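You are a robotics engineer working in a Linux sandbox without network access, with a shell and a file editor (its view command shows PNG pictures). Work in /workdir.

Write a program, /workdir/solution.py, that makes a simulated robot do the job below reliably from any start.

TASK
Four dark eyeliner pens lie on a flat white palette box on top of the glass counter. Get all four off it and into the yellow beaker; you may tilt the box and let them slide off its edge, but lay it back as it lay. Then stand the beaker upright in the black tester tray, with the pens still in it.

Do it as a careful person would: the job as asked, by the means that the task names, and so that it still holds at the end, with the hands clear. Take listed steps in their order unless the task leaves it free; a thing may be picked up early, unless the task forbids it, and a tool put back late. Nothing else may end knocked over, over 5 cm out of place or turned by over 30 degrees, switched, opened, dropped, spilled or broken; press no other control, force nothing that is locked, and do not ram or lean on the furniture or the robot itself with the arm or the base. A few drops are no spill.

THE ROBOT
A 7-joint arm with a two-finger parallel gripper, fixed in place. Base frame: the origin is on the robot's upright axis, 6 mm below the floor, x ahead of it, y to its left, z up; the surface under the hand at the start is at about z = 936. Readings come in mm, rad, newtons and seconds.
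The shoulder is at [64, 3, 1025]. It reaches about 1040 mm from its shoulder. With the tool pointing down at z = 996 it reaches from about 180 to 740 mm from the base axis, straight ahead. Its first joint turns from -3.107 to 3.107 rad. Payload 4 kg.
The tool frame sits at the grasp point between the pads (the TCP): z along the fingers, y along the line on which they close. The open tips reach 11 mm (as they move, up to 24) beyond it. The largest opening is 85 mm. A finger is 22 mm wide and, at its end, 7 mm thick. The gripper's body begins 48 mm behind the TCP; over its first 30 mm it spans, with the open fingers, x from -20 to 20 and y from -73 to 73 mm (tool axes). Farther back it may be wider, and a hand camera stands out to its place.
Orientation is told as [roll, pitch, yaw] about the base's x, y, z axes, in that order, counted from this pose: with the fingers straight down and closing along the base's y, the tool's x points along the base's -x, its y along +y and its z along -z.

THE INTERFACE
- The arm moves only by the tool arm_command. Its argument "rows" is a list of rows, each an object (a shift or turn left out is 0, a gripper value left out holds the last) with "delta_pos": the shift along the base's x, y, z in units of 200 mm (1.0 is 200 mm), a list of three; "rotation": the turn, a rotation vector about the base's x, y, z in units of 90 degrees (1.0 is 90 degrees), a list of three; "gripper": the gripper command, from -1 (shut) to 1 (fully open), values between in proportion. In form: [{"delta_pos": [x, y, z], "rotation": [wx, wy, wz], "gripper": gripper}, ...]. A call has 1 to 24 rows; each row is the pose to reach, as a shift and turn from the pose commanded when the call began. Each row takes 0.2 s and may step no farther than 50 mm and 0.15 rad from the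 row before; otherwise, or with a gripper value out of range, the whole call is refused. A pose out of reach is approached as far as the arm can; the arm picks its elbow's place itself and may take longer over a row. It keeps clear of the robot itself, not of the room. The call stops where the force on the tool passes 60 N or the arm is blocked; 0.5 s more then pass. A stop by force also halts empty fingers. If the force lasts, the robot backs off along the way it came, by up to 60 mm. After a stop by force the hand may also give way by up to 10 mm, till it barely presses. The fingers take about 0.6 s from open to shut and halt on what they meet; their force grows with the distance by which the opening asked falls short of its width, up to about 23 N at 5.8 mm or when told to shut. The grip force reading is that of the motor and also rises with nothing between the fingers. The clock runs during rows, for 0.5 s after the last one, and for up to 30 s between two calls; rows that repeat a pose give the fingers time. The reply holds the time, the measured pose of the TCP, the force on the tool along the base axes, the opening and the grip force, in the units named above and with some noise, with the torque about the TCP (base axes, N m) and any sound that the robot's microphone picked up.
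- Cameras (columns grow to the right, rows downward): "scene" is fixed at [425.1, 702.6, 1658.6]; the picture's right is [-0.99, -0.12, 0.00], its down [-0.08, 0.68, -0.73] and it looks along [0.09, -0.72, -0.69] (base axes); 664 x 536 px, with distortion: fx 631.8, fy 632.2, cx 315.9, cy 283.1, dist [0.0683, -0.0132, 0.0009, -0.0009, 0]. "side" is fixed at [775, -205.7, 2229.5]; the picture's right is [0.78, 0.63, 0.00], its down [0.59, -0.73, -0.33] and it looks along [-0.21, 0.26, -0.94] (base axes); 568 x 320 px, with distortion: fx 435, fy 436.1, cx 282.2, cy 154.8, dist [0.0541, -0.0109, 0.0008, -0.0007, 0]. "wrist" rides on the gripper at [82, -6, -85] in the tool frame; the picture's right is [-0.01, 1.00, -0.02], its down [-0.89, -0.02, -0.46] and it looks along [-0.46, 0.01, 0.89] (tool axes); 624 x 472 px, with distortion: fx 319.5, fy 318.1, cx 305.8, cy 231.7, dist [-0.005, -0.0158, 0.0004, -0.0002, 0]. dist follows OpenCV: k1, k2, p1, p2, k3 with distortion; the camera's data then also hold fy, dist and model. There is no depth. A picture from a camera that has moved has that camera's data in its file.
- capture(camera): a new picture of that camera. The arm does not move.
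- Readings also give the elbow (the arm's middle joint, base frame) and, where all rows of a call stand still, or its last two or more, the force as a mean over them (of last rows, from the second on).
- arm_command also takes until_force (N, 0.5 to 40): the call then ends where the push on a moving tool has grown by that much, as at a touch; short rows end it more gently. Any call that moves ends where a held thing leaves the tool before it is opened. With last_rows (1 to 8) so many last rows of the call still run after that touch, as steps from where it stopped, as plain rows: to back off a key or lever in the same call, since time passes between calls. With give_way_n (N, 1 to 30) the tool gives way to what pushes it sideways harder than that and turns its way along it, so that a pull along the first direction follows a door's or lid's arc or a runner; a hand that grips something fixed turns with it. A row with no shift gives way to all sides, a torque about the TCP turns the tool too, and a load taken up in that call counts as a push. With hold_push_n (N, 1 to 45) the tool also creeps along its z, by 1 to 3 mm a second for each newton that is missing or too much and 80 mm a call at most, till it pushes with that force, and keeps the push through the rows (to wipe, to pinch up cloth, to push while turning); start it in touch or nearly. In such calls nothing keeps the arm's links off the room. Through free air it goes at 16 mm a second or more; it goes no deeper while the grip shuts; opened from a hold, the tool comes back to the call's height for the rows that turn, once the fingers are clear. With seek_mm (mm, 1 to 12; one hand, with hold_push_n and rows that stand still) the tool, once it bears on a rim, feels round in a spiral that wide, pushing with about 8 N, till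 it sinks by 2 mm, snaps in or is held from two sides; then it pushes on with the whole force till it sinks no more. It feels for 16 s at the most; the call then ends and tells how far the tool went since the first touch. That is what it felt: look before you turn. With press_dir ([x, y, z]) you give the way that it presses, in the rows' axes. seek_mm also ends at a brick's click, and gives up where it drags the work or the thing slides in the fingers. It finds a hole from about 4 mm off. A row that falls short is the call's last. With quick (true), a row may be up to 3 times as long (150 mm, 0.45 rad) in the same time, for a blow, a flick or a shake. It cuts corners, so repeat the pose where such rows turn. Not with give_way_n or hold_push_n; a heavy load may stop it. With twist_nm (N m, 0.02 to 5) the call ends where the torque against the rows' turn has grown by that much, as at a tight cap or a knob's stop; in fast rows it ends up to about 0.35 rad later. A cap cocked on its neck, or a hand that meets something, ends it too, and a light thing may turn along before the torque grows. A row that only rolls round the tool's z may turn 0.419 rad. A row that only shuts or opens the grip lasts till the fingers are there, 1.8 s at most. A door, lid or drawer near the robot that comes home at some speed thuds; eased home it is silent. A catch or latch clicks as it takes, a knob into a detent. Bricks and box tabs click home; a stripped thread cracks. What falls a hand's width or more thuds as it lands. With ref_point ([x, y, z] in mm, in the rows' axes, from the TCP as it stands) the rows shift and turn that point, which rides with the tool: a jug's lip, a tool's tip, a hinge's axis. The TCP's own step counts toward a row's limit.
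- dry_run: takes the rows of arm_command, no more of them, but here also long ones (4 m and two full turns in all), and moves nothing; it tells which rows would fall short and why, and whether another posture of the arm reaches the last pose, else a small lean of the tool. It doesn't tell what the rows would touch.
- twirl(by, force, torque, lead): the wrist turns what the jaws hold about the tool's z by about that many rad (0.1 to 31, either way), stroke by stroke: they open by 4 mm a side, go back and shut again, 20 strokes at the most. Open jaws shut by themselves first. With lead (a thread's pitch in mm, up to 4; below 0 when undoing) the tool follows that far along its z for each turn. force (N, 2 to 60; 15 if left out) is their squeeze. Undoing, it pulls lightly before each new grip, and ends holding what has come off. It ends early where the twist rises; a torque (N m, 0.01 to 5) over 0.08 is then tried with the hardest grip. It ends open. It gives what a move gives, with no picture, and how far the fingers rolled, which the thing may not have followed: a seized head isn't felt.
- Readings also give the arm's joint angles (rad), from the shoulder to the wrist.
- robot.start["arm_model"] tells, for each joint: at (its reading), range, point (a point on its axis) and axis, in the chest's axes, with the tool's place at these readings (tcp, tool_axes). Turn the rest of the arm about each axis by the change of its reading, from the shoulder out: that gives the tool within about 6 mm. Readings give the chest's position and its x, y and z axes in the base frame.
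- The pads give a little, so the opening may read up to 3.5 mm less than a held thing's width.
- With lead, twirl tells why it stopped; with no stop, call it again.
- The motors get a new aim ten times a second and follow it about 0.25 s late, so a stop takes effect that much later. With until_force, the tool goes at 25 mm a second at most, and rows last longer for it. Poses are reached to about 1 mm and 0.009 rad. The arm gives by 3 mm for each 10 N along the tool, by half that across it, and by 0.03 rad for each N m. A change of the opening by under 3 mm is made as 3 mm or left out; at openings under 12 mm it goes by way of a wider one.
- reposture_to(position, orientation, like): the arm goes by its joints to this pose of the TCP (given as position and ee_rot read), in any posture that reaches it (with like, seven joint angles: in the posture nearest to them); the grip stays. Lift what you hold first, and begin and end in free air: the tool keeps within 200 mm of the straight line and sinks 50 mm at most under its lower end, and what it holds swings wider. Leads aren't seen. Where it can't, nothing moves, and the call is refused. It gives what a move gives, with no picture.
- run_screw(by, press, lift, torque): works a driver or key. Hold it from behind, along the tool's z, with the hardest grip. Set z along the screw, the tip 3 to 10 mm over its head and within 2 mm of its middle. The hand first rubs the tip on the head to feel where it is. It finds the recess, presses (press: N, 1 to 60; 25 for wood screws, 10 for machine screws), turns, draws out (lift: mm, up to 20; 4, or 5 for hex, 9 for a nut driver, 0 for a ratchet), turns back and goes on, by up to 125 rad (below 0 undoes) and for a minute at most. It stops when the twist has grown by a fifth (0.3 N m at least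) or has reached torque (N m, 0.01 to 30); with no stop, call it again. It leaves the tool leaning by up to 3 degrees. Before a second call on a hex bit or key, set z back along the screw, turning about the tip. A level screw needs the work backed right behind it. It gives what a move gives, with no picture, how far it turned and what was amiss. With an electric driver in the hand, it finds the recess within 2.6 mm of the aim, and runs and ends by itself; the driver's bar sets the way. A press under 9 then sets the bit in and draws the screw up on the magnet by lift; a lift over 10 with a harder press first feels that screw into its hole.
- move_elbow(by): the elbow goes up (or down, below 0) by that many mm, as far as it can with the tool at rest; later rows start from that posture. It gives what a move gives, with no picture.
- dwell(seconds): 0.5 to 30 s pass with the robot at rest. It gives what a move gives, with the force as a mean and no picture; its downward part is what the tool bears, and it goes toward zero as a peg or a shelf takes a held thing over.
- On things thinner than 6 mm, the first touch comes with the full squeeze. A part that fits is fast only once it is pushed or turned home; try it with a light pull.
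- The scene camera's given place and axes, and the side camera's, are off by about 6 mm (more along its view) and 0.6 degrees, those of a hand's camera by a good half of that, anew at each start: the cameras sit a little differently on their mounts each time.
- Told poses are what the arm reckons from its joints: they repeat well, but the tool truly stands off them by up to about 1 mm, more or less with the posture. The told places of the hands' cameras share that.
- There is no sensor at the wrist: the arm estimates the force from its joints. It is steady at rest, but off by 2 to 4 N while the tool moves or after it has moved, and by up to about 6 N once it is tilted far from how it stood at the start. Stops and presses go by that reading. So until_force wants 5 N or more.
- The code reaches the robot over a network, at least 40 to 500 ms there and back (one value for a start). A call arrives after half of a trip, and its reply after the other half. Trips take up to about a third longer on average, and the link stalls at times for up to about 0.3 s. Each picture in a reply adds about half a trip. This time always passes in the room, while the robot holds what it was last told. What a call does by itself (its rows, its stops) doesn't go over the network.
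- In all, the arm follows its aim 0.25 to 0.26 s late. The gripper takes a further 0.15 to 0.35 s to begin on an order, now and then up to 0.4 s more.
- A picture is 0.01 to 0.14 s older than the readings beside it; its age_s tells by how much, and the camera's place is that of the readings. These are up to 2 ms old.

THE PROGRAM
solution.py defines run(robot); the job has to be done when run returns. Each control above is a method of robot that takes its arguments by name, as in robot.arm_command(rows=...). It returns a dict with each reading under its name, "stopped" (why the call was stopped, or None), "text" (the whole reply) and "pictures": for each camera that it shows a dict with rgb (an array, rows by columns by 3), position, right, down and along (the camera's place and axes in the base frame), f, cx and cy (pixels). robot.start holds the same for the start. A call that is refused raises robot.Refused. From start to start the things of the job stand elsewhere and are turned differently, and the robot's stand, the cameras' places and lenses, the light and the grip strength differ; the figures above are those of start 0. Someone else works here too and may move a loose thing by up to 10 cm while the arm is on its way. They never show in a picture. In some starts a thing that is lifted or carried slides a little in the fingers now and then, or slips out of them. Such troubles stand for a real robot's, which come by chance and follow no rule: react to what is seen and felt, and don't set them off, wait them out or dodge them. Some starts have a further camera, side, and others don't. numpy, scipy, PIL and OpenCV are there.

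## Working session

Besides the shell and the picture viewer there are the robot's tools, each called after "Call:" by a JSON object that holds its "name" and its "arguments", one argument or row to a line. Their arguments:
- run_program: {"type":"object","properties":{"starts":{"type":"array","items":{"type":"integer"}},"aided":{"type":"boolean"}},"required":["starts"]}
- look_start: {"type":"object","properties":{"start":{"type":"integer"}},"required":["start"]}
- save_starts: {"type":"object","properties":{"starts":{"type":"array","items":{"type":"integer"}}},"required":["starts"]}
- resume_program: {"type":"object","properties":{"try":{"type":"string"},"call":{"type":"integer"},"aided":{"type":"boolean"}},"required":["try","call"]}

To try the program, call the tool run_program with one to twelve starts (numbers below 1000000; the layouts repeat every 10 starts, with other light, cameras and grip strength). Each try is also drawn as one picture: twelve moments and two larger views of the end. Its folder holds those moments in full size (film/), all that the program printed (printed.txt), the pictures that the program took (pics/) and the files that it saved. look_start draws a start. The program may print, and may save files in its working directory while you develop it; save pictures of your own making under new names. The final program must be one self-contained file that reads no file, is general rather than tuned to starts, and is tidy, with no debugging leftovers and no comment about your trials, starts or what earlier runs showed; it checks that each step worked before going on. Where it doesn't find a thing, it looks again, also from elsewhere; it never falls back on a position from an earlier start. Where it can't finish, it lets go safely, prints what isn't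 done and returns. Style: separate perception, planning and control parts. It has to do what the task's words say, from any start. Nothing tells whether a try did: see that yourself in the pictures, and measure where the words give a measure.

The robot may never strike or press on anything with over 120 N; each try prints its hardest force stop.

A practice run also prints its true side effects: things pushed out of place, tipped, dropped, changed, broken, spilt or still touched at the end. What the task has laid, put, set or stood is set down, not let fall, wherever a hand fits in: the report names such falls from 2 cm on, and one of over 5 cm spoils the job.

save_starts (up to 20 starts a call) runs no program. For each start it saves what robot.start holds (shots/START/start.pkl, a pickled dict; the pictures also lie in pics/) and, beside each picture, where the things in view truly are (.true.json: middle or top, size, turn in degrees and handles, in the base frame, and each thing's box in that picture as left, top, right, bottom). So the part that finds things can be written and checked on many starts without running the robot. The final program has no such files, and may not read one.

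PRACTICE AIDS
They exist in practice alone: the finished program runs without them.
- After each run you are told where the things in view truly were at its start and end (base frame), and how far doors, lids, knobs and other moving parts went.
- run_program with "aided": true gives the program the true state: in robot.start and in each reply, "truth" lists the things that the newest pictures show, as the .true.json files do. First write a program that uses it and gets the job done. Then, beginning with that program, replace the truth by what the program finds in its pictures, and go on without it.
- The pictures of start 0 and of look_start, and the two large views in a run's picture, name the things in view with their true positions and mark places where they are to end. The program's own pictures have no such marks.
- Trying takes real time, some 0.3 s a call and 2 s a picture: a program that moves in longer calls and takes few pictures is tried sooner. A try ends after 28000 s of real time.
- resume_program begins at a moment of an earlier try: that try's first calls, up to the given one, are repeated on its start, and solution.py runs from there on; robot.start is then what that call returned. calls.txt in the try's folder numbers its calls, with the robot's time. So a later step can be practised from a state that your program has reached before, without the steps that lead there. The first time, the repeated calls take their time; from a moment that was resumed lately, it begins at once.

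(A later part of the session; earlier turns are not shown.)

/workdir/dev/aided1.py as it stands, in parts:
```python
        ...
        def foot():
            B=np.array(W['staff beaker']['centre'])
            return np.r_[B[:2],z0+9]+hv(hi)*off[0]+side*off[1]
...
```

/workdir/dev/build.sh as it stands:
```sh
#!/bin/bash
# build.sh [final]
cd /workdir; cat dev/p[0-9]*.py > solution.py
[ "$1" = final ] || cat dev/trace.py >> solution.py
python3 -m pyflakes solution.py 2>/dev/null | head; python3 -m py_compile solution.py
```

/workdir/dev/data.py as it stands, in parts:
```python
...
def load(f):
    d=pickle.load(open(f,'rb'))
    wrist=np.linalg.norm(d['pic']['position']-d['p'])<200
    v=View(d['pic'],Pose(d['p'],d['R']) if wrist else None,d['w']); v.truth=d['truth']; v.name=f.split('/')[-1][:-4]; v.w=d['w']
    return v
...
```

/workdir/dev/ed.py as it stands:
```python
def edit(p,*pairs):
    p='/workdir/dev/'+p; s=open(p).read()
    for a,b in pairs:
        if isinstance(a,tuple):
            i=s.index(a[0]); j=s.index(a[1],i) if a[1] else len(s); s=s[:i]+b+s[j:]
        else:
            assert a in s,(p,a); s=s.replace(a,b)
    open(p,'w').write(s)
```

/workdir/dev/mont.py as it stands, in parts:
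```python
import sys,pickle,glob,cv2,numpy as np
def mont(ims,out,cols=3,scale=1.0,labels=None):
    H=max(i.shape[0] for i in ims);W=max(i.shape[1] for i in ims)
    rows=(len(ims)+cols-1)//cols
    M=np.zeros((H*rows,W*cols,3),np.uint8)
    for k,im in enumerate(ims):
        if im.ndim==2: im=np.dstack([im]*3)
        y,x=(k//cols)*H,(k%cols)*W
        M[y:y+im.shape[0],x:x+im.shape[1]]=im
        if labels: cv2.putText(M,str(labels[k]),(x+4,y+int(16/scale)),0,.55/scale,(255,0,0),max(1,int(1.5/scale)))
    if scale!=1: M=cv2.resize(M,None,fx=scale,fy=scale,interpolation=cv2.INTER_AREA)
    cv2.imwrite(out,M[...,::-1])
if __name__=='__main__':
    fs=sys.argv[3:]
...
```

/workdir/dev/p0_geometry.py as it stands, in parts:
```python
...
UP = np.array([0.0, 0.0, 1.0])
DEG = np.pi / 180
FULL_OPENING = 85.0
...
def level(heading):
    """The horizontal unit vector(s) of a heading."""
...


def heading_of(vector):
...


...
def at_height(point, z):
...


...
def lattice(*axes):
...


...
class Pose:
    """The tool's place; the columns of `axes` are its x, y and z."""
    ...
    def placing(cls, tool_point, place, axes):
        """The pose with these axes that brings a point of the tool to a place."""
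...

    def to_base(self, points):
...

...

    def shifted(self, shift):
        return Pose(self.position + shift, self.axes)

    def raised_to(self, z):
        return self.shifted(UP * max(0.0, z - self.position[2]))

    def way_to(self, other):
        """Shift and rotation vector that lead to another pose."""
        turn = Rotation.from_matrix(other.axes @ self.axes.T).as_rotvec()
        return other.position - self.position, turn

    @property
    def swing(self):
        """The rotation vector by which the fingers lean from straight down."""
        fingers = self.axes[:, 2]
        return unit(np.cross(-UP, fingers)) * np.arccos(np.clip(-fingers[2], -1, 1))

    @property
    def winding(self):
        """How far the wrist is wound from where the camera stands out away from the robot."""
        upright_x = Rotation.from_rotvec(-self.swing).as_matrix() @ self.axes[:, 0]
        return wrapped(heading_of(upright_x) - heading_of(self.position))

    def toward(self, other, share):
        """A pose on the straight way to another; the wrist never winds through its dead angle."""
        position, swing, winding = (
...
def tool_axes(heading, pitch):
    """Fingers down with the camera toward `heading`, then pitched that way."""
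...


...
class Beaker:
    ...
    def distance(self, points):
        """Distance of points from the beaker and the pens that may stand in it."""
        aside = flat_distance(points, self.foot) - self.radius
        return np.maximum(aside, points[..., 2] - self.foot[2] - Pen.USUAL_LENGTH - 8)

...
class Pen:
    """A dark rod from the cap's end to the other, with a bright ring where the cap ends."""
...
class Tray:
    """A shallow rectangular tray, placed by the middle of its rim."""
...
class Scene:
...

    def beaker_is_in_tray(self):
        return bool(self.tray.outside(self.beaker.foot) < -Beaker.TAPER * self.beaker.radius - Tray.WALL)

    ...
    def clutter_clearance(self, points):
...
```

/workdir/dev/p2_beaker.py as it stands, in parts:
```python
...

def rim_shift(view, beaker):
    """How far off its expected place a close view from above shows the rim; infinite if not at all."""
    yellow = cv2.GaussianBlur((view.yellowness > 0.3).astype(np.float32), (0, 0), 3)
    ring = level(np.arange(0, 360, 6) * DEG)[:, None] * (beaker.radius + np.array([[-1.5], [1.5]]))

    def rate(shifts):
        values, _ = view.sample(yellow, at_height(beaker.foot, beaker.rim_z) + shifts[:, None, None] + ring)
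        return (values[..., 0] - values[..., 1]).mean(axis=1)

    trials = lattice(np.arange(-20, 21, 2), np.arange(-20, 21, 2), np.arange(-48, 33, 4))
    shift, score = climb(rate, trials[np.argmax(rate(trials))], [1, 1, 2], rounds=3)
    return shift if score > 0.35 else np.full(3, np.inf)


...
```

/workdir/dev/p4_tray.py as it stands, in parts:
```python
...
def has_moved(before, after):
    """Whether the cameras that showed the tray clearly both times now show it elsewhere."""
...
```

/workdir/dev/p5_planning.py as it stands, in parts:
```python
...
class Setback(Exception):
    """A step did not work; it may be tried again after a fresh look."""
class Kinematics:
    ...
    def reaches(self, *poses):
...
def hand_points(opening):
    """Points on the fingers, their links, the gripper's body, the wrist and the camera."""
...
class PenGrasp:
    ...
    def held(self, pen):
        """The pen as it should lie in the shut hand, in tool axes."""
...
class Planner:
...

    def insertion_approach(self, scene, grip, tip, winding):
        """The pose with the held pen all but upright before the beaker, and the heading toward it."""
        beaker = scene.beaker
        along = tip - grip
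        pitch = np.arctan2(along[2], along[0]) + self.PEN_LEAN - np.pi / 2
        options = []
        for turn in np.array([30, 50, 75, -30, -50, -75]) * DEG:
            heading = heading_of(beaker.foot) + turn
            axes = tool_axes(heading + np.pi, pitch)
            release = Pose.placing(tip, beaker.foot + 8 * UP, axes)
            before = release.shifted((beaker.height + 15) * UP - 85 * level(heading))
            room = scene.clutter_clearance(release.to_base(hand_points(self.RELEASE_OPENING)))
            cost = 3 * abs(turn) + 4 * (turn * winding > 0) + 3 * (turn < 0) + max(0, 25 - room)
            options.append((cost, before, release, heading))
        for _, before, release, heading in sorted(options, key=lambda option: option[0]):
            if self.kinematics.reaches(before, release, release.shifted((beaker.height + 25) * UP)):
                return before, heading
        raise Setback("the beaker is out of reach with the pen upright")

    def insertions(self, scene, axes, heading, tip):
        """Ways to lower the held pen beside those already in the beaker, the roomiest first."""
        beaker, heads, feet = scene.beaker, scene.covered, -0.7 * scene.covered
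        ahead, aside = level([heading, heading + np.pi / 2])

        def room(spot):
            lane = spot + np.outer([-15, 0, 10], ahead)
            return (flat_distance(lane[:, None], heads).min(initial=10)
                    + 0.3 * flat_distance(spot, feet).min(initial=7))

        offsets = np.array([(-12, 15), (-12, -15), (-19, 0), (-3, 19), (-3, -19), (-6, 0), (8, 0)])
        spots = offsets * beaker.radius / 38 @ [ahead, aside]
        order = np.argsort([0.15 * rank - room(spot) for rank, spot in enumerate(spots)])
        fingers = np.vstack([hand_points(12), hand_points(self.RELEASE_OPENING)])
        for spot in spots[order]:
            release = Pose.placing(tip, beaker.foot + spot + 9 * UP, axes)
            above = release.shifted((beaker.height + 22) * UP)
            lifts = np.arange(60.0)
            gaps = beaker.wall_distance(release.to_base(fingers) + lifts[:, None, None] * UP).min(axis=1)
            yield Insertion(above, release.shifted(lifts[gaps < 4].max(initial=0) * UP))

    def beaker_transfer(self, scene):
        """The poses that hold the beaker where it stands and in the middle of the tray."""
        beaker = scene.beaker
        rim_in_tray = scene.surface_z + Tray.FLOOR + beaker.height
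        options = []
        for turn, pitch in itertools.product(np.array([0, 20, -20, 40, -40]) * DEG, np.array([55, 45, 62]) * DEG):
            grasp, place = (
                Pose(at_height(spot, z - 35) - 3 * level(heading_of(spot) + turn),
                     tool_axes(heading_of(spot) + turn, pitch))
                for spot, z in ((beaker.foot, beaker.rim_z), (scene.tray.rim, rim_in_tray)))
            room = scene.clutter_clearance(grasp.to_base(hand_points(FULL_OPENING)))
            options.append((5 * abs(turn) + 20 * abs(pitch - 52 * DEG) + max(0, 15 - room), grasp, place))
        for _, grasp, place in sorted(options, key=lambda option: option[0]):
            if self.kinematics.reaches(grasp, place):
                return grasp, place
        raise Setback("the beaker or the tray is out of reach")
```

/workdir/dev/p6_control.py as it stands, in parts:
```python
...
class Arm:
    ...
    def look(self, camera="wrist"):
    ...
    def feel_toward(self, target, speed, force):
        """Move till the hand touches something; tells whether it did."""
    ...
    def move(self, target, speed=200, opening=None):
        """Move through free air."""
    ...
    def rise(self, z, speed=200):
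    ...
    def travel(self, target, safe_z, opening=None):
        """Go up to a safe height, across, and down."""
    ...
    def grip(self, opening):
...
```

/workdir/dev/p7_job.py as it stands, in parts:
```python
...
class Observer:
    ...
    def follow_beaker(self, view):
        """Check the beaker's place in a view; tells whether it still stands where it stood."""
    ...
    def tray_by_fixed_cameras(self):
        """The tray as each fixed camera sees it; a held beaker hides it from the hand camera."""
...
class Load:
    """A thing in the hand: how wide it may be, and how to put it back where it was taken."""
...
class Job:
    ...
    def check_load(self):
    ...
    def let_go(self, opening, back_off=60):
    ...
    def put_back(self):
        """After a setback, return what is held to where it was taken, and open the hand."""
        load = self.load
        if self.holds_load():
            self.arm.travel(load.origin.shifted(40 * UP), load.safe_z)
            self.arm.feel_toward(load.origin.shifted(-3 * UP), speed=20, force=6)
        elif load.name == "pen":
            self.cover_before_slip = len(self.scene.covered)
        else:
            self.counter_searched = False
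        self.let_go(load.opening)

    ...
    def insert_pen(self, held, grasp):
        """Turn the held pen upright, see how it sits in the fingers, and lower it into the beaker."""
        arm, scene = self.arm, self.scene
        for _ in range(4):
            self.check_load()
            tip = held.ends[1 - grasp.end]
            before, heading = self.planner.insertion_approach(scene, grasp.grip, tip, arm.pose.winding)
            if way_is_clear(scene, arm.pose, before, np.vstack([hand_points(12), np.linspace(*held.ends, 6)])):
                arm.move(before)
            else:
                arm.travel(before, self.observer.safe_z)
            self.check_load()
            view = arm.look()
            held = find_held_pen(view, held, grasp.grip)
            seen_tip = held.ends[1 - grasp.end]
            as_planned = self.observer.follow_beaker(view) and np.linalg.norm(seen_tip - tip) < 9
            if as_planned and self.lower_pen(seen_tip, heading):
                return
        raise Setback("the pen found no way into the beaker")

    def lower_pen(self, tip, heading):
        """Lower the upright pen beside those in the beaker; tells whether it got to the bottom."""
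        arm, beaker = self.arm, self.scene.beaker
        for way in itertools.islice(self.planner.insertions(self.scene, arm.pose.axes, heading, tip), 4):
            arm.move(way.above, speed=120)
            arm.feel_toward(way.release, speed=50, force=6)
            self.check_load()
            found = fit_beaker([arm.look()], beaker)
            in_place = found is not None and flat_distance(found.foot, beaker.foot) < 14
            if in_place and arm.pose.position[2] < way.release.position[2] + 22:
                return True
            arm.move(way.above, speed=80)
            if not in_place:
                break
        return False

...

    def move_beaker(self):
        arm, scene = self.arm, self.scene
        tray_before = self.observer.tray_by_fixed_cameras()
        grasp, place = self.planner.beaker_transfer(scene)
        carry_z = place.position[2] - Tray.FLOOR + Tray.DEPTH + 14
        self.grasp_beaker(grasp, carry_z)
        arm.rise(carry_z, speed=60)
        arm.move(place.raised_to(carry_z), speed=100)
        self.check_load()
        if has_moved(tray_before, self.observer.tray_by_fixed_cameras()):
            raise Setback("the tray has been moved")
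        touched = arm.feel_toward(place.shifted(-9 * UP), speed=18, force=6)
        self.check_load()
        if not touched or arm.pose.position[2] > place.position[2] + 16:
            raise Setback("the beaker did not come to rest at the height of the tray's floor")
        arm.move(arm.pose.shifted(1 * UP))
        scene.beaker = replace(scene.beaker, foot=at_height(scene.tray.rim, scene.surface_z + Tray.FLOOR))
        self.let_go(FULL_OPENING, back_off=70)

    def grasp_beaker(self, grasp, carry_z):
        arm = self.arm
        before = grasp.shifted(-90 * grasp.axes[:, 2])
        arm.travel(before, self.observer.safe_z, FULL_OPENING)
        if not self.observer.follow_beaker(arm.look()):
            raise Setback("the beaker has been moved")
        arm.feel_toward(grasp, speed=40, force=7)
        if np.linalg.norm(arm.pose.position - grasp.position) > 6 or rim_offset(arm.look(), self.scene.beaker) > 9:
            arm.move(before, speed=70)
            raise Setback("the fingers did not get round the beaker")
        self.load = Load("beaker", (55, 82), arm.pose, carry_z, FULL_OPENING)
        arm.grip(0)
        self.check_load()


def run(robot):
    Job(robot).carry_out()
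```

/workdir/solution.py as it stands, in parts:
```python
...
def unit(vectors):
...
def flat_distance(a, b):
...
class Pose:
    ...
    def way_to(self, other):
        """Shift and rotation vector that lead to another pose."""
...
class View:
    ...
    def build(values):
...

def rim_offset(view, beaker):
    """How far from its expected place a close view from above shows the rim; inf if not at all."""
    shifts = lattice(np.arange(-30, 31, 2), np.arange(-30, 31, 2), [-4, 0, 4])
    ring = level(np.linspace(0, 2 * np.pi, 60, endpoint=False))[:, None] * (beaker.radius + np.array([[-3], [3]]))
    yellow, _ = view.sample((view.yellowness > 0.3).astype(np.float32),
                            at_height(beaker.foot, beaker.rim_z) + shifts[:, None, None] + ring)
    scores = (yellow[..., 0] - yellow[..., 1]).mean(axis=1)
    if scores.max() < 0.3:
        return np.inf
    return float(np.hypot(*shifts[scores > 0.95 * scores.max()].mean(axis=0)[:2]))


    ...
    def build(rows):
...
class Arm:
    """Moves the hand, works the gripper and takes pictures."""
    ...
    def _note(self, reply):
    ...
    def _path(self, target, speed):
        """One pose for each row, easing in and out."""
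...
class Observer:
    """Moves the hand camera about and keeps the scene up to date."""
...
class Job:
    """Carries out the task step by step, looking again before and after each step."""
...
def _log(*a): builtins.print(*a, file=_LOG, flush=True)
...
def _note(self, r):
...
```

```bash
cd /workdir && python3 - <<'E'
exec(open('/workdir/dev/ed.py').read())
edit('p2_beaker.py',("score > 0.35 else np.full","score > 0.27 else np.full"))
edit('p0_geometry.py',
('''    def shifted(self, shift):
        return replace(self, foot''','''    @property
    def top_z(self):
        """The height to which pens that stand in it may reach."""
        return self.foot[2] + 1.08 * Pen.USUAL_LENGTH

    def shifted(self, shift):
        return replace(self, foot'''),
("points[..., 2] - self.foot[2] - Pen.USUAL_LENGTH - 8)","points[..., 2] - self.top_z)"),
('''    def beaker_is_in_tray(self):''','''    def beaker_at_goal(self):
        return replace(self.beaker, foot=at_height(self.tray.rim, self.surface_z + Tray.FLOOR))

    def beaker_is_in_tray(self):'''))
edit('p5_planning.py',
(("    def insertion_approach","        def room(spot)"),'''    def _upright(self, heading, grip, tip):
        """The tool's axes that hold a pen tip down, leaning a little toward a heading."""
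        along = tip - grip
        return tool_axes(heading + np.pi, np.arctan2(along[2], along[0]) + self.PEN_LEAN - np.pi / 2)

    def insertion_approach(self, scene, grip, tip, winding):
        """The pose that shows both the held pen and the beaker, and the heading toward the beaker."""
        beaker = scene.beaker
        overhead = at_height(beaker.foot, beaker.top_z + 6 + np.linalg.norm(tip - grip))
        options = []
        for turn in np.array([30, 50, 75, -30, -50, -75]) * DEG:
            heading = heading_of(beaker.foot) + turn
            before = Pose.placing(grip, overhead - 75 * level(heading),
                                  tool_axes(heading + np.pi, self.squint - 68 * DEG))
            release = Pose.placing(tip, beaker.foot + 8 * UP, self._upright(heading, grip, tip))
            room = scene.clutter_clearance(release.to_base(hand_points(self.RELEASE_OPENING)))
            cost = 3 * abs(turn) + 4 * (turn * winding > 0) + 3 * (turn < 0) + max(0, 25 - room)
            options.append((cost, before, release, heading))
        for _, before, release, heading in sorted(options, key=lambda option: option[0]):
            if self.kinematics.reaches(before, release, release.raised_to(before.position[2])):
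                return before, heading
        raise Setback("the beaker is out of reach with the pen upright")

    def insertions(self, scene, heading, grip, tip):
        """Ways to lower the held pen beside those already in the beaker, the roomiest first."""
        beaker, heads, feet = scene.beaker, scene.covered, -0.7 * scene.covered
        ahead, aside = level([heading, heading + np.pi / 2])

'''),
('''beaker.foot + spot + 9 * UP, axes)
            above = release.shifted((beaker.height + 22) * UP)''','''beaker.foot + spot + 9 * UP, self._upright(heading, grip, tip))
            above = release.shifted((beaker.top_z - beaker.foot[2] - 3) * UP)'''),
(("    def beaker_transfer","            room = scene.clutter_clearance(grasp"),'''    def beaker_transfer(self, scene):
        """The poses that hold the beaker where it stands and in the middle of the tray.

        The hand comes a little from the side, which keeps the wrist off its singular, straight pose.
        """
        def holding(beaker, turn, pitch):
            heading = heading_of(beaker.foot) + turn
            return Pose(at_height(beaker.foot, beaker.rim_z - 33) - (beaker.radius - 35) * level(heading),
                        tool_axes(heading, pitch))

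        options = []
        for turn, pitch in lattice([22, -30, 45, -45], [55, 45, 62]) * DEG:
            grasp, place = holding(scene.beaker, turn, pitch), holding(scene.beaker_at_goal(), turn, pitch)
'''))
edit('p7_job.py',
("load.origin.shifted(40 * UP)","load.origin.shifted(60 * UP)"),
('''            tip = held.ends[1 - grasp.end]
            before, heading = self.planner.insertion_approach(scene, grasp.grip, tip, arm.pose.winding)
''','''            before, heading = self.planner.insertion_approach(
                scene, grasp.grip, held.ends[1 - grasp.end], arm.pose.winding)
'''),
('''            seen_tip = held.ends[1 - grasp.end]
            as_planned = self.observer.follow_beaker(view) and np.linalg.norm(seen_tip - tip) < 9
            if as_planned and self.lower_pen(seen_tip, heading):
''','''            if self.observer.follow_beaker(view) and self.lower_pen(heading, grasp.grip, held.ends[1 - grasp.end]):
'''),
("def lower_pen(self, tip, heading):","def lower_pen(self, heading, grip, tip):"),
("self.planner.insertions(self.scene, arm.pose.axes, heading, tip)","self.planner.insertions(self.scene, heading, grip, tip)"),
(("    def move_beaker","def run(robot)"),'''    def move_beaker(self):
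        """Carry the beaker high enough to clear the tray's wall even if it slides, and set it down."""
        arm, scene = self.arm, self.scene
        tray_before = self.observer.tray_by_fixed_cameras()
        grasp, place = self.planner.beaker_transfer(scene)
        carry_z = place.position[2] - Tray.FLOOR + Tray.DEPTH + 38
        self.grasp_beaker(grasp, carry_z)
        arm.rise(carry_z, speed=70)
        self.check_held_beaker(scene.beaker.shifted(arm.pose.position - grasp.position))
        arm.move(place.raised_to(carry_z), speed=120)
        if has_moved(tray_before, self.observer.tray_by_fixed_cameras()):
            raise Setback("the tray has been moved")
        if not arm.feel_toward(place.shifted(-12 * UP), speed=20, force=6):
            raise Setback("the beaker met no floor in the tray")
        self.check_held_beaker(scene.beaker_at_goal(), tolerance=15)
        arm.move(arm.pose.shifted(1 * UP))
        scene.beaker = scene.beaker_at_goal()
        self.let_go(FULL_OPENING, back_off=70)

    def grasp_beaker(self, grasp, carry_z):
        arm = self.arm
        before = grasp.shifted(-90 * grasp.axes[:, 2])
        arm.travel(before, self.observer.safe_z, FULL_OPENING)
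        if not self.observer.follow_beaker(arm.look()):
            raise Setback("the beaker has been moved")
        arm.feel_toward(grasp, speed=40, force=7)
        if (np.linalg.norm(arm.pose.position - grasp.position) > 6
                or rim_offset(arm.look(), self.scene.beaker) > 9):
            arm.move(before, speed=70)
            raise Setback("the fingers did not get round the beaker")
        self.load = Load("beaker", (55, 82), arm.pose, carry_z, FULL_OPENING)
        arm.grip(0)
        self.check_load()

    def check_held_beaker(self, expected, tolerance=10):
        self.check_load()
        if rim_offset(self.arm.look(), expected) > tolerance:
            raise Setback("the held beaker is not where it should be")


'''))
edit('p2_beaker.py',("def rim_shift","def rim_offset"),
("return shift if score > 0.27 else np.full(3, np.inf)","return float(np.linalg.norm(shift)) if score > 0.27 else np.inf"))
E
dev/build.sh
```

```text
(no output)
```

Call:
{"name": "run_program", "arguments": {
  "starts": [115,126,129,132]
}}

```text
start 115: the program ran to its end; ended at 296 s after 153 calls; force stops 0; side effects: none; picture: runs/013_start115/film.png
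truly, at the start (base frame, mm): eyeliner middle [420.0, 134.0, 954.0], turned -141.0 degrees; staff beaker middle [730.0, 174.0, 979.0], turned 82.0 degrees; eyeliner middle [448.0, 157.0, 953.0], turned -141.0 degrees; eyeliner middle [477.0, 180.0, 953.0], turned -141.0 degrees; eyeliner middle [509.0, 206.0, 952.0], turned -141.0 degrees; tester tray top [606.0, 35.0, 934.0], turned -126.0 degrees; eyeshadow palette box middle [458.0, 175.0, 939.0], turned -141.0 degrees; price gun middle [450.0, 496.0, 988.0], turned -7.0 degrees; price gun trigger middle [492.0, 491.0, 949.0], turned to -0.0 degrees (shut 0.0, open 16.0)
truly, at the end (base frame, mm): eyeliner middle [605.0, 50.0, 990.0], turned 105.0 degrees; staff beaker middle [607.0, 35.0, 983.0], turned 72.0 degrees; eyeliner middle [620.0, 19.0, 991.0], turned 104.0 degrees; eyeliner middle [618.0, 51.0, 990.0], turned 127.0 degrees; eyeliner middle [615.0, 36.0, 989.0], turned 146.0 degrees; tester tray top [606.0, 35.0, 934.0], turned -126.0 degrees; black tester tray middle [606.0, 35.0, 943.0], turned -126.0 degrees; eyeshadow palette box middle [552.0, 105.0, 901.0], turned -141.0 degrees; emery board middle [687.0, -36.0, 931.0], turned 47.0 degrees; eyeshadow palette box middle [458.0, 175.0, 939.0], turned -141.0 degrees; emery board middle [717.0, -45.0, 931.0], turned -125.0 degrees; emery board middle [715.0, -66.0, 933.0], turned -113.0 degrees; emery board middle [735.0, -74.0, 933.0], turned -116.0 degrees; emery board middle [747.0, -61.0, 935.0], turned -141.0 degrees; emery board middle [748.0, -75.0, 931.0], turned -133.0 degrees; emery board middle [751.0, -89.0, 938.0], turned -110.0 degrees
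truly, parts that move: price gun trigger turns from 0 (shut) to 16 (open) degrees: -0 at the start, -0 to -0 on the way, -0 at the end; brush drawer slides from 0 (shut) to 304 (open) mm: 0 at the start, 0 to 0 on the way, 0 at the end
Setback: the arm stopped in row 5: the held thing left the tool.
Setback: the arm stopped in row 4: the held thing left the tool.
Done: the pens are in the beaker, and the beaker stands in the tray.

start 126: the program ran to its end; ended at 262 s after 135 calls; force stops 0; side effects: none; picture: runs/013_start126/film.png
truly, at the start (base frame, mm): eyeliner middle [375.0, 187.0, 953.0], turned -132.0 degrees; staff beaker middle [632.0, 305.0, 976.0], turned 37.0 degrees; eyeliner middle [401.0, 216.0, 953.0], turned -132.0 degrees; eyeliner middle [426.0, 245.0, 952.0], turned -132.0 degrees; eyeliner middle [452.0, 274.0, 952.0], turned -132.0 degrees; tester tray top [582.0, 158.0, 932.0], turned -127.0 degrees; eyeshadow palette box middle [409.0, 234.0, 937.0], turned -132.0 degrees; black tester tray middle [582.0, 158.0, 942.0], turned -127.0 degrees; nail sticker sheet middle [680.0, -62.0, 928.0], its own corners [[670.0, -27.0, 928.0], [644.0, -60.0, 928.0], [691.0, -98.0, 928.0], [717.0, -65.0, 928.0]], 100% lying open; eyeshadow palette box middle [510.0, 185.0, 899.0], turned -132.0 degrees; emery board middle [675.0, 58.0, 929.0], turned -107.0 degrees
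truly, at the end (base frame, mm): eyeliner middle [593.0, 140.0, 994.0], turned -93.0 degrees; staff beaker middle [583.0, 158.0, 980.0], turned 26.0 degrees; eyeliner middle [592.0, 170.0, 992.0], turned 74.0 degrees; eyeliner middle [597.0, 156.0, 993.0], turned 122.0 degrees; eyeliner middle [583.0, 157.0, 993.0], turned -68.0 degrees; black tester tray middle [582.0, 158.0, 942.0], turned -127.0 degrees; eyeshadow palette box middle [510.0, 185.0, 899.0], turned -132.0 degrees; eyeshadow palette box middle [409.0, 234.0, 937.0], turned -132.0 degrees; emery board middle [675.0, 58.0, 929.0], turned -107.0 degrees; emery board middle [702.0, 82.0, 929.0], turned -107.0 degrees; emery board middle [698.0, 44.0, 931.0], turned -104.0 degrees; emery board middle [729.0, 54.0, 934.0], turned -131.0 degrees; emery board middle [719.0, 38.0, 931.0], turned -106.0 degrees; emery board middle [732.0, 40.0, 929.0], turned -124.0 degrees; eyeshadow palette box middle [629.0, 320.0, 898.0], turned -132.0 degrees; emery board middle [737.0, 27.0, 936.0], turned -101.0 degrees
truly, parts that move: price gun trigger turns from 0 (shut) to 16 (open) degrees: -0 at the start, -0 to -0 on the way, -0 at the end; brush drawer slides from 0 (shut) to 304 (open) mm: 0 at the start, 0 to 0 on the way, 0 at the end
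Setback: the pen is not between the fingers.
Done: the pens are in the beaker, and the beaker stands in the tray.

start 129: the program ran to its end; ended at 221 s after 119 calls; force stops 0; side effects: none; picture: runs/013_start129/film.png
truly, at the start (base frame, mm): eyeliner middle [463.0, 142.0, 949.0], turned -137.0 degrees; staff beaker middle [815.0, 227.0, 969.0], turned 65.0 degrees; eyeliner middle [491.0, 168.0, 948.0], turned -137.0 degrees; eyeliner middle [519.0, 195.0, 948.0], turned -137.0 degrees; eyeliner middle [547.0, 221.0, 947.0], turned -137.0 degrees; tester tray top [682.0, 67.0, 928.0], turned -104.0 degrees; price gun middle [472.0, 436.0, 981.0], turned -1.0 degrees; eyeshadow palette box middle [501.0, 186.0, 933.0], turned -137.0 degrees; price gun trigger middle [514.0, 435.0, 942.0], turned to -0.0 degrees (shut 0.0, open 16.0)
truly, at the end (base frame, mm): eyeliner middle [691.0, 53.0, 990.0], turned 101.0 degrees; staff beaker middle [683.0, 67.0, 972.0], turned 57.0 degrees; eyeliner middle [687.0, 83.0, 988.0], turned 105.0 degrees; eyeliner middle [703.0, 60.0, 990.0], turned 100.0 degrees; eyeliner middle [690.0, 69.0, 986.0], turned 120.0 degrees; black tester tray middle [682.0, 67.0, 938.0], turned -104.0 degrees; eyeshadow palette box middle [597.0, 127.0, 895.0], turned -137.0 degrees; emery board middle [777.0, -6.0, 925.0], turned -123.0 degrees; emery board middle [773.0, -31.0, 927.0], turned -109.0 degrees; eyeshadow palette box middle [501.0, 186.0, 933.0], turned -137.0 degrees; emery board middle [791.0, -22.0, 925.0], turned -126.0 degrees; emery board middle [805.0, -23.0, 929.0], turned -136.0 degrees; emery board middle [794.0, -38.0, 927.0], turned -111.0 degrees; emery board middle [807.0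, -37.0, 925.0], turned -129.0 degrees; emery board middle [811.0, -51.0, 932.0], turned -106.0 degrees; emery board middle [812.0, -50.0, 927.0], turned -114.0 degrees
truly, parts that move: price gun trigger turns from 0 (shut) to 16 (open) degrees: -0 at the start, -0 to -0 on the way, -0 at the end; brush drawer slides from 0 (shut) to 304 (open) mm: 0 at the start, 0 to 0 on the way, 0 at the end
Done: the pens are in the beaker, and the beaker stands in the tray.

start 132: the program ran to its end; ended at 246 s after 132 calls; force stops 0; side effects: none; picture: runs/013_start132/film.png
truly, at the start (base frame, mm): eyeliner middle [394.0, 262.0, 947.0], turned -128.0 degrees; staff beaker middle [662.0, 408.0, 970.0], turned -71.0 degrees; eyeliner middle [417.0, 290.0, 946.0], turned -128.0 degrees; eyeliner middle [439.0, 319.0, 946.0], turned -128.0 degrees; eyeliner middle [461.0, 347.0, 945.0], turned -128.0 degrees; tester tray top [591.0, 207.0, 927.0], turned -117.0 degrees; eyeshadow palette box middle [423.0, 308.0, 932.0], turned -128.0 degrees; price gun middle [401.0, 561.0, 981.0], turned -61.0 degrees; price gun trigger middle [422.0, 524.0, 942.0], turned to -0.0 degrees (shut 0.0, open 16.0)
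truly, at the end (base frame, mm): eyeliner middle [605.0, 203.0, 981.0], turned 120.0 degrees; staff beaker middle [592.0, 208.0, 974.0], turned -84.0 degrees; eyeliner middle [584.0, 229.0, 985.0], turned 118.0 degrees; eyeliner middle [602.0, 218.0, 983.0], turned 164.0 degrees; eyeliner middle [593.0, 208.0, 983.0], turned 120.0 degrees; black tester tray middle [591.0, 207.0, 936.0], turned -117.0 degrees; eyeshadow palette box middle [531.0, 261.0, 894.0], turned -128.0 degrees; emery board middle [716.0, 150.0, 924.0], turned -117.0 degrees; eyeshadow palette box middle [423.0, 308.0, 932.0], turned -128.0 degrees; emery board middle [728.0, 128.0, 927.0], turned -101.0 degrees; emery board middle [745.0, 141.0, 924.0], turned -118.0 degrees; emery board middle [749.0, 125.0, 927.0], turned -103.0 degrees; emery board middle [759.0, 142.0, 929.0], turned -128.0 degrees; emery board middle [762.0, 128.0, 924.0], turned -120.0 degrees; emery board middle [769.0, 114.0, 931.0], turned -98.0 degrees; emery board middle [769.0, 115.0, 927.0], turned -106.0 degrees
truly, parts that move: price gun trigger turns from 0 (shut) to 16 (open) degrees: -0 at the start, -0 to -0 on the way, -0 at the end; brush drawer slides from 0 (shut) to 304 (open) mm: 0 at the start, 0 to 0 on the way, 0 at the end
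Setback: a closer look showed no pen where one was expected.
Done: the pens are in the beaker, and the beaker stands in the tray.
```

```bash
cd /workdir; python3 dev/summ.py runs/013*; grep -A200 "grasp_beaker" runs/013_start115/log.txt | grep -v "^ = fi\|look c" | cut -c1-125 | head -48; grep -A200 "grasp_beaker" runs/013_start126/log.txt | grep  "Pose" | cut -c1-100
```

```text
115 [729.8 174.4 926.7]h101.0r39.5 | T14.7 F0.3 c86 | T13.1 {#42 the arm stopped in row 5: the hel} put_back c85 | T14. F-0.4 c137 | T14.3 F0.5 c202 | T14.7 {#96 the arm stopped in row 4: the hel} put_back c193 | T13. F0.2 c246 F-0.8 rim0.5 rim1.3 T11.2 rim1.7 c238
126 [631.4 304.8 925.3]h99.7r40.6 | T10.5 F0. c71 | T10.5 F0.8 c168 | T12.1 {#60 the pen is not between the finger} put_back c167 |o30 e1 i14 p30 T11. F0.3 c184 |o30 e1 i14 p30 T11.6 F0.3 c230 F0.2 rim0.4 rim1.3 T13. rim1.8 c277
129 [813.9 225.1 923.6]h88.2r35.5 | T13.2 F-0.2 c85 | T12.3 F-0.2 c138 | T11.8 F-0.4 c202 | T14.2 F-0.6 c255 F-0.2 rim1.6 rim2.8 T11.3 rim3.6 c261
132 [661.2 407.2 920.9]h96.5r40.2 <locate_pen None> {#15 a closer look showed no pen where} c0 |o24 e0 i14 p30 T14.8 F-0.4 c46 | T10.2 F0.4 c106 | T10.8 F-0.3 c172 | T10.5 F-1.4 c264 F-0.6 rim0.5 rim0.6 T11.4 rim1.1 c273
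#135 t269.4 Pose[726.2 172.5 993.9]w22 q [-0.4  0.7 -0.8  1.7 -0.8  0.   1.4] F [1.5, 2.1, 2.8] w 84.9  
 = feel False [-0.3  0.6 -0.8]
 = rim_offset 0.4639046204949063
#137 t271.5 Pose[726.1 172.2 994.2]w22 q [-0.4  0.7 -0.8  1.7 -0.8  0.   1.4] F [1.5, 1.8, 2.8] w 75.7  
#138 t273.4 Pose[ 726.4  171.8 1060.1]w22 q [-0.3  0.5 -0.5  1.6 -0.8  0.3  1.3] F [0.2, 1.9, -0.3] w 75.7  
 = rim_offset 1.2669048070480717
#140 t276.3 Pose[ 600.9   34.  1060.8]w22 q [-1.1  0.4 -1.1  2.1 -1.1  0.2  1.7] F [0.2, 0.2, -1.4] w 75.7  
#143 t281.9 Pose[602.4  33.5 997.9]w22 q [-1.1  0.8 -1.4  2.1 -1.  -0.3  1.8] F [-0.3, 1.6, -1.0] w 75.7 stopped in row 19: t
 = feel True [ 0.8  0.  11.2]
 = rim_offset 1.7343996623715687
#145 t283.4 Pose[602.5  33.4 998.1]w22 q [-1.1  0.8 -1.4  2.1 -1.  -0.3  1.8] F [-0.1, 1.7, -0.9] w 75.7  
#146 t285.1 Pose[601.9  33.6 999. ]w22 q [-1.1  0.8 -1.4  2.1 -1.  -0.3  1.8] F [0.5, 2.5, 1.3] w 84.9  
#147 t287.2 Pose[ 550.6    8.8 1067. ]w24 q [-1.4  0.3 -1.3  2.1 -1.1  0.3  1.7] F [2.5, 1.8, 2.2] w 84.9  
#148 t288.3 Pose[ 550.5    8.6 1086.8]w24 q [-1.5  0.2 -1.3  2.1 -1.1  0.4  1.6] F [1.3, 2.1, 1.7] w 84.9  
#149 t291.8 Pose[ 591.1   39.8 1110.5]w-1 q [-0.4  0.1 -0.5  1.7  0.2  0.7 -0.2] F [0.4, 1.2, 1.3] w 84.9  
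#150 t294.0 Pose[ 591.7   40.5 1111.4]w-0 q [ 0.   0.1 -0.1  1.7  0.   0.7 -0.1] F [-0.3, 0.0, 0.7] w 84.9  
 = covered 238
#152 t295.7 Pose[ 570.6   39.5 1151.2]w-1 q [ 0.1  0.2 -0.   1.4  0.   1.1 -0. ] F [1.3, -0.3, 1.3] w 84.9  
!! Done: the pens are in the beaker, and the beaker stands in the tray.
#118 t238.1 Pose[627.1 300.4 992.2]w22 q [-0.4  0.8 -1.1  1.9 -1.2 -0.2  1.9] F [-0.9, -3.4, 1.0] w 
#120 t240.9 Pose[627.2 300.1 992.5]w22 q [-0.4  0.8 -1.1  1.9 -1.2 -0.2  1.9] F [-0.2, -2.7, 0.8] w 
#121 t242.8 Pose[ 626.8  300.9 1058.4]w22 q [-0.1  0.4 -0.5  1.8 -1.1  0.3  1.6] F [0.3, -2.8, -3.6]
#123 t245.6 Pose[ 577.2  152.7 1057.3]w22 q [-0.5  0.2 -0.6  2.1 -1.5  0.4  1.9] F [-0.3, -2.8, -2.2
#126 t251.0 Pose[577.7 154.7 997. ]w22 q [-0.4  0.3 -0.5  2.2 -2.   0.4  2.6] F [0.3, -2.4, -3.4] w 
#128 t252.5 Pose[577.5 153.7 997.3]w22 q [-0.4  0.3 -0.5  2.2 -2.   0.4  2.6] F [0.7, -2.7, -4.9] w 
#129 t254.2 Pose[578.  154.  997.6]w22 q [-0.4  0.3 -0.5  2.2 -2.   0.4  2.5] F [0.9, -1.3, -1.3] w 
#130 t256.2 Pose[ 531.2  119.4 1065.1]w24 q [-0.6  0.1 -0.5  2.2 -1.5  0.6  2. ] F [0.6, -2.9, -0.4]
#131 t257.3 Pose[ 531.   119.5 1085.8]w24 q [-0.6  0.1 -0.5  2.1 -1.3  0.6  1.8] F [0.9, -2.4, -0.5]
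#132 t260.1 Pose[ 575.4  162.6 1106.4]w-0 q [ 0.1  0.1 -0.3  1.8  0.1  0.5 -0.1] F [-1.1, -2.2, -0.1
#134 t261.7 Pose[ 553.5  156.1 1145.1]w-1 q [ 0.1  0.1 -0.3  1.5  0.1  1.  -0.1] F [-0.8, -1.7, -0.4
```

```bash
cd /workdir && grep -h "^#.*held thing left" -B1 runs/*/log.txt | grep "^#" | cut -c1-48 | paste - - | head -20; cat runs/013_start129/calls.txt | sed -n 88,94p; grep -n "look c2[4-9]" runs/013_start129/log.txt
```

```text
#47 t96.8 Pose[ 447.4  217.1 1066.6]w-77 q [ 0.9	#48 t98.4 Pose[ 485.1  198.  1081.4]w-89 q [ 0.8
#41 t92.5 Pose[ 447.2  216.4 1008.6]w-77 q [ 1. 	#42 t94.1 Pose[ 488.7  195.8 1036.2]w-90 q [ 0.9
#61 t121.7 Pose[388.1 186.2 977.6]w-72 q [ 1.   	#62 t123.0 Pose[ 388.2  185.1 1014.3]w-72 q [ 1.
#84 t165.0 Pose[ 424.2  375.8 1001.7]w-80 q [ 1.	#85 t166.3 Pose[ 425.   375.3 1080.4]w-80 q [ 1.
#19 t38.4 Pose[ 408.   273.6 1010.5]w-77 q [ 1.5	#20 t39.6 Pose[ 408.6  273.2 1087.9]w-77 q [ 1.5
#79 t152.8 Pose[410.7 233.5 981.5]w-78 q [ 1.1  	#80 t154.1 Pose[ 410.6  233.4 1015.3]w-78 q [ 1.
#96 t181.7 Pose[ 409.5  234.2 1015.5]w-78 q [ 0.	#97 t183.4 Pose[ 499.1  226.6 1063.7]w-99 q [ 0.
#41 t84.5 Pose[ 447.6  216.2 1008.6]w-76 q [ 1. 	#42 t86.2 Pose[ 504.8  187.2 1048.8]w-95 q [ 0.8
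#95 t192.4 Pose[391.1 171.9 975.3]w-76 q [ 1.2  	#96 t194.0 Pose[ 391.6  172.4 1008.1]w-76 q [ 1.
88 178.8 s arm_command
89 180.2 s arm_command
90 180.3 s capture
91 183.1 s arm_command
92 183.2 s capture
93 186.4 s arm_command
94 186.5 s capture
149:#85 look c24 lower_pen wrist
156:#90 look c25 look_into_beaker wrist
161:#92 look c26 search_for_pens wrist
164:#94 look c27 search_for_pens wrist
167:#96 look c28 place_tray wrist
169:#97 look c29 tray_by_fixed_cameras scene
```

```bash
cd /workdir && cat > dev/scen.py <<'E'

# ---- DEV SCENARIOS ----
_done = set()
def once(tag):
    if tag in SCEN and tag not in _done:
        _done.add(tag); _log('!! Setback: SCEN', tag); return True
    return False
def caller(n=3): return [f.name for f in traceback.extract_stack() if f.name not in ('g','_feel')][-n]
_init = Job.__init__
def _i(self, robot):
    global JOB; _init(self, robot); JOB = self; self.stowed = STOWED
Job.__init__ = _i
_grip = Arm.grip
def _g(self, o):
    if o == 0 and caller() == 'grasp_beaker' and once('slide'): self.move(self.pose.shifted(28 * UP), speed=40)
    _grip(self, o)
Arm.grip = _g
_move = Arm.move
def _m(self, target, speed=200, opening=None):
    c = caller()
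    for tag in SCEN:
        if (tag.startswith('bdrop') and c == 'move_beaker' and speed == 120 or tag.startswith('pdrop') and JOB.load and (c == 'insert_pen' or c == 'travel' and caller(4) == 'insert_pen')) and once(tag):
            path = self._path(target, speed); n = max(1, int(len(path) * float(tag[5:]))); w = self.opening
            ways = [self.pose.way_to(p) for p in path[:n]]
            rows = [{"delta_pos": (s / 200).tolist(), "rotation": (t / (np.pi / 2)).tolist(), "gripper": -1 if k < n - 2 else min(1, 2 * (w + 9) / 85 - 1)} for k, (s, t) in enumerate(ways)]
            self._note(self.robot.arm_command(rows=rows)); _grip(self, 0 if tag[0] == 'p' else 85)
            raise Setback('scenario drop')
    _move(self, target, speed, opening)
Arm.move = _m
_fb = Observer.follow_beaker
def _f(self, view):
    c = caller()
    if c == 'insert_pen' and once('bmove_early'): pass
    r = _fb(self, view)
    if c == 'insert_pen' and r and once('bmove_late'): self.scene.beaker = self.scene.beaker.shifted(np.array([-35, -50, 0]))
    return r
Observer.follow_beaker = _f
_pp = Job.pick_pen
def _p(self, pen, grasp):
    _pp(self, pen, grasp)
    for tag, d in (('bmove_a', [-90, -30, 0]), ('bmove_b', [80, 40, 0]), ('bmove_c', [30, -90, 0])):
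        if once(tag): self.scene.beaker = self.scene.beaker.shifted(np.array(d)); break
    if len(self.scene.pens) and once('adjacent'):
        o = min(self.scene.pens, key=lambda q: flat_distance(q.centre, pen.centre)); d = at_height(o.centre - pen.centre, 0)
        p = self.load.origin.shifted(d - unit(d) * 15.5); a = self.arm
        _move(a, p.shifted(25 * UP)); a.feel_toward(p.shifted(UP * 3), 15, 5); _grip(a, 17); a.rise(self.observer.safe_z); _grip(a, 0); self.scene.pens = []
        raise Setback('scenario adjacent')
Job.pick_pen = _p
_hm = has_moved
def has_moved(a, b): return True if once('traymove') else _hm(a, b)
E
cat > dev/scen.sh <<'E'
#!/bin/bash
# scen.sh STOWED tag...
cd /workdir; dev/build.sh; n=$1; shift; echo "STOWED=$n; SCEN='$*'.split()" >> solution.py; cat dev/scen.py >> solution.py
E
chmod +x dev/scen.sh; dev/scen.sh 4 slide bdrop0.05 bdrop0.35 traymove
```

```text
(no output)
```

Call:
{"name": "resume_program", "arguments": {
  "try": "013_start129",
  "call": 89
}}

```text
start 129: the program crashed; ended at 180 s after 0 calls; force stops 0; side effects: none; picture: runs/014_start129/film.png
truly, at the start (base frame, mm): eyeliner middle [463.0, 142.0, 949.0], turned -137.0 degrees; staff beaker middle [815.0, 227.0, 969.0], turned 65.0 degrees; eyeliner middle [491.0, 168.0, 948.0], turned -137.0 degrees; eyeliner middle [519.0, 195.0, 948.0], turned -137.0 degrees; eyeliner middle [547.0, 221.0, 947.0], turned -137.0 degrees; tester tray top [682.0, 67.0, 928.0], turned -104.0 degrees; price gun middle [472.0, 436.0, 981.0], turned -1.0 degrees; eyeshadow palette box middle [501.0, 186.0, 933.0], turned -137.0 degrees; price gun trigger middle [514.0, 435.0, 942.0], turned to -0.0 degrees (shut 0.0, open 16.0)
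truly, at the end (base frame, mm): eyeliner middle [824.0, 214.0, 987.0], turned 112.0 degrees; staff beaker middle [815.0, 227.0, 969.0], turned 65.0 degrees; eyeliner middle [816.0, 243.0, 986.0], turned 114.0 degrees; eyeliner middle [835.0, 222.0, 987.0], turned 111.0 degrees; eyeliner middle [820.0, 230.0, 983.0], turned 127.0 degrees; tester tray top [682.0, 67.0, 928.0], turned -104.0 degrees; eyeshadow palette box middle [728.0, 251.0, 894.0], turned -137.0 degrees; black tester tray middle [682.0, 67.0, 938.0], turned -104.0 degrees; emery board middle [777.0, -6.0, 925.0], turned -123.0 degrees; eyeshadow palette box middle [597.0, 127.0, 895.0], turned -137.0 degrees; emery board middle [805.0, -23.0, 929.0], turned -136.0 degrees; emery board middle [791.0, -22.0, 925.0], turned -126.0 degrees; eyeshadow palette box middle [906.0, 34.0, 895.0], turned -137.0 degrees; emery board middle [773.0, -31.0, 927.0], turned -109.0 degrees; emery board middle [824.0, -35.0, 929.0], turned -139.0 degrees; emery board middle [794.0, -38.0, 927.0], turned -111.0 degrees
truly, parts that move: price gun trigger turns from 0 (shut) to 16 (open) degrees: -0 at the start, -0 to -0 on the way, -0 at the end; brush drawer slides from 0 (shut) to 304 (open) mm: 0 at the start, 0 to 0 on the way, 0 at the end
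Traceback (most recent call last):
  File "solution.py", line 1646, in run
    Job(robot).carry_out()
    ~~~^^^^^^^
  File "solution.py", line 1702, in _i
    global JOB; _init(self, robot); JOB = self; self.stowed = STOWED
                ~~~~~^^^^^^^^^^^^^
  File "solution.py", line 1411, in __init__
    self.planner = Planner(self.arm.kinematics, first_views["wrist"])
                                                ~~~~~~~~~~~^^^^^^^^^
KeyError: 'wrist'
```

```bash
cd /workdir && python3 - <<'E'
exec(open('/workdir/dev/ed.py').read())
edit('scen.py',("    global JOB; _init(self, robot)","""    global JOB
    for cam in ('scene', 'side', 'wrist'):
        try:
            if cam not in robot.start['pictures']: robot.start['pictures'][cam] = robot.capture(camera=cam)['pictures'][cam]
        except robot.Refused: pass
    _init(self, robot)"""))
E
dev/scen.sh 4 slide bdrop0.05 bdrop0.35 traymove
```

```text
(no output)
```

Call:
{"name": "resume_program", "arguments": {
  "try": "013_start129",
  "call": 89
}}

```text
start 129: the program ran to its end; ended at 388 s after 159 calls; force stops 0; side effects: none; picture: runs/015_start129/film.png
truly, at the start (base frame, mm): eyeliner middle [463.0, 142.0, 949.0], turned -137.0 degrees; staff beaker middle [815.0, 227.0, 969.0], turned 65.0 degrees; eyeliner middle [491.0, 168.0, 948.0], turned -137.0 degrees; eyeliner middle [519.0, 195.0, 948.0], turned -137.0 degrees; eyeliner middle [547.0, 221.0, 947.0], turned -137.0 degrees; tester tray top [682.0, 67.0, 928.0], turned -104.0 degrees; price gun middle [472.0, 436.0, 981.0], turned -1.0 degrees; eyeshadow palette box middle [501.0, 186.0, 933.0], turned -137.0 degrees; price gun trigger middle [514.0, 435.0, 942.0], turned to -0.0 degrees (shut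 0.0, open 16.0)
truly, at the end (base frame, mm): eyeliner middle [667.0, 56.0, 989.0], turned 117.0 degrees; staff beaker middle [683.0, 66.0, 972.0], turned 64.0 degrees; eyeliner middle [684.0, 82.0, 988.0], turned 93.0 degrees; eyeliner middle [679.0, 49.0, 988.0], turned 124.0 degrees; eyeliner middle [689.0, 70.0, 986.0], turned 134.0 degrees; tester tray top [682.0, 67.0, 928.0], turned -104.0 degrees; black tester tray middle [682.0, 67.0, 938.0], turned -104.0 degrees; eyeshadow palette box middle [597.0, 127.0, 895.0], turned -137.0 degrees; emery board middle [777.0, -6.0, 925.0], turned -123.0 degrees; emery board middle [773.0, -31.0, 927.0], turned -109.0 degrees; eyeshadow palette box middle [501.0, 186.0, 933.0], turned -137.0 degrees; emery board middle [791.0, -22.0, 925.0], turned -126.0 degrees; emery board middle [805.0, -23.0, 929.0], turned -136.0 degrees; emery board middle [794.0, -38.0, 927.0], turned -111.0 degrees; emery board middle [807.0, -37.0, 925.0], turned -129.0 degrees; emery board middle [811.0, -51.0, 932.0], turned -106.0 degrees
truly, parts that move: price gun trigger turns from 0 (shut) to 16 (open) degrees: -0 at the start, -0 to -0 on the way, -0 at the end
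Setback: the held beaker is not where it should be.
Setback: scenario drop.
Setback: scenario drop.
Setback: the beaker could not be placed from above.
Setback: the tray has been moved.
Done: the pens are in the beaker, and the beaker stands in the tray.
```

```bash
cd /workdir && python3 dev/summ.py runs/015*
```

```text
129 [813.7 226.4 926.4]h87.9r35.9 F-0.2 rim1.9 {#23 SCEN slide} rim29.6 {#27 the held beaker is not where it s} T31.9 put_back c264 F-1. rim1.0 rim1.9 {#47 SCEN bdrop0.05} {#49 scenario drop.} put_back c229 F-0.1 rim1.9 rim2.5 {#69 SCEN bdrop0.35} {#71 scenario drop.} put_back <fit_beaker None> <find_beaker None> <fit_beaker None> <find_beaker None> <fit_beaker None> <find_beaker None> {#94 the beaker could not be placed fr} <fit_beaker None> <find_beaker None> c222 F0.1 rim1.5 rim2.9 {#123 SCEN traymove} {#123 the tray has been moved.} F2.8 put_back c222 F0.5 rim2.2 rim2.5 T12.9 rim1.9 c225
```

```bash
cd /workdir && grep -A45 "SCEN bdrop0.35" runs/015_start129/log.txt | grep "look c\|spot_beaker" | cut -c1-80 | head -12; F=$(grep -A75 "SCEN bdrop0.35" runs/015_start129/log.txt | grep "look_into" | awk '{print "runs/015_start129/"$3"_"$4".pkl"}' | head -6); python3 dev/mont.py 3 0.6 $F
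```

```text
#76 look c30 look_into_beaker wrist
#77 look c31 spot_beaker scene
#78 look c32 spot_beaker side
#82 look c33 spot_beaker wrist
#84 look c34 spot_beaker wrist
#86 look c35 spot_beaker wrist
 = spot_beaker Beaker[782.  188.3 926.4]h87.9r35.9
#88 look c36 look_into_beaker wrist
#89 look c37 spot_beaker scene
#90 look c38 spot_beaker side
 = spot_beaker Beaker[775.7 229.7 926.4]h87.9r35.9
#92 look c39 look_into_beaker wrist
```

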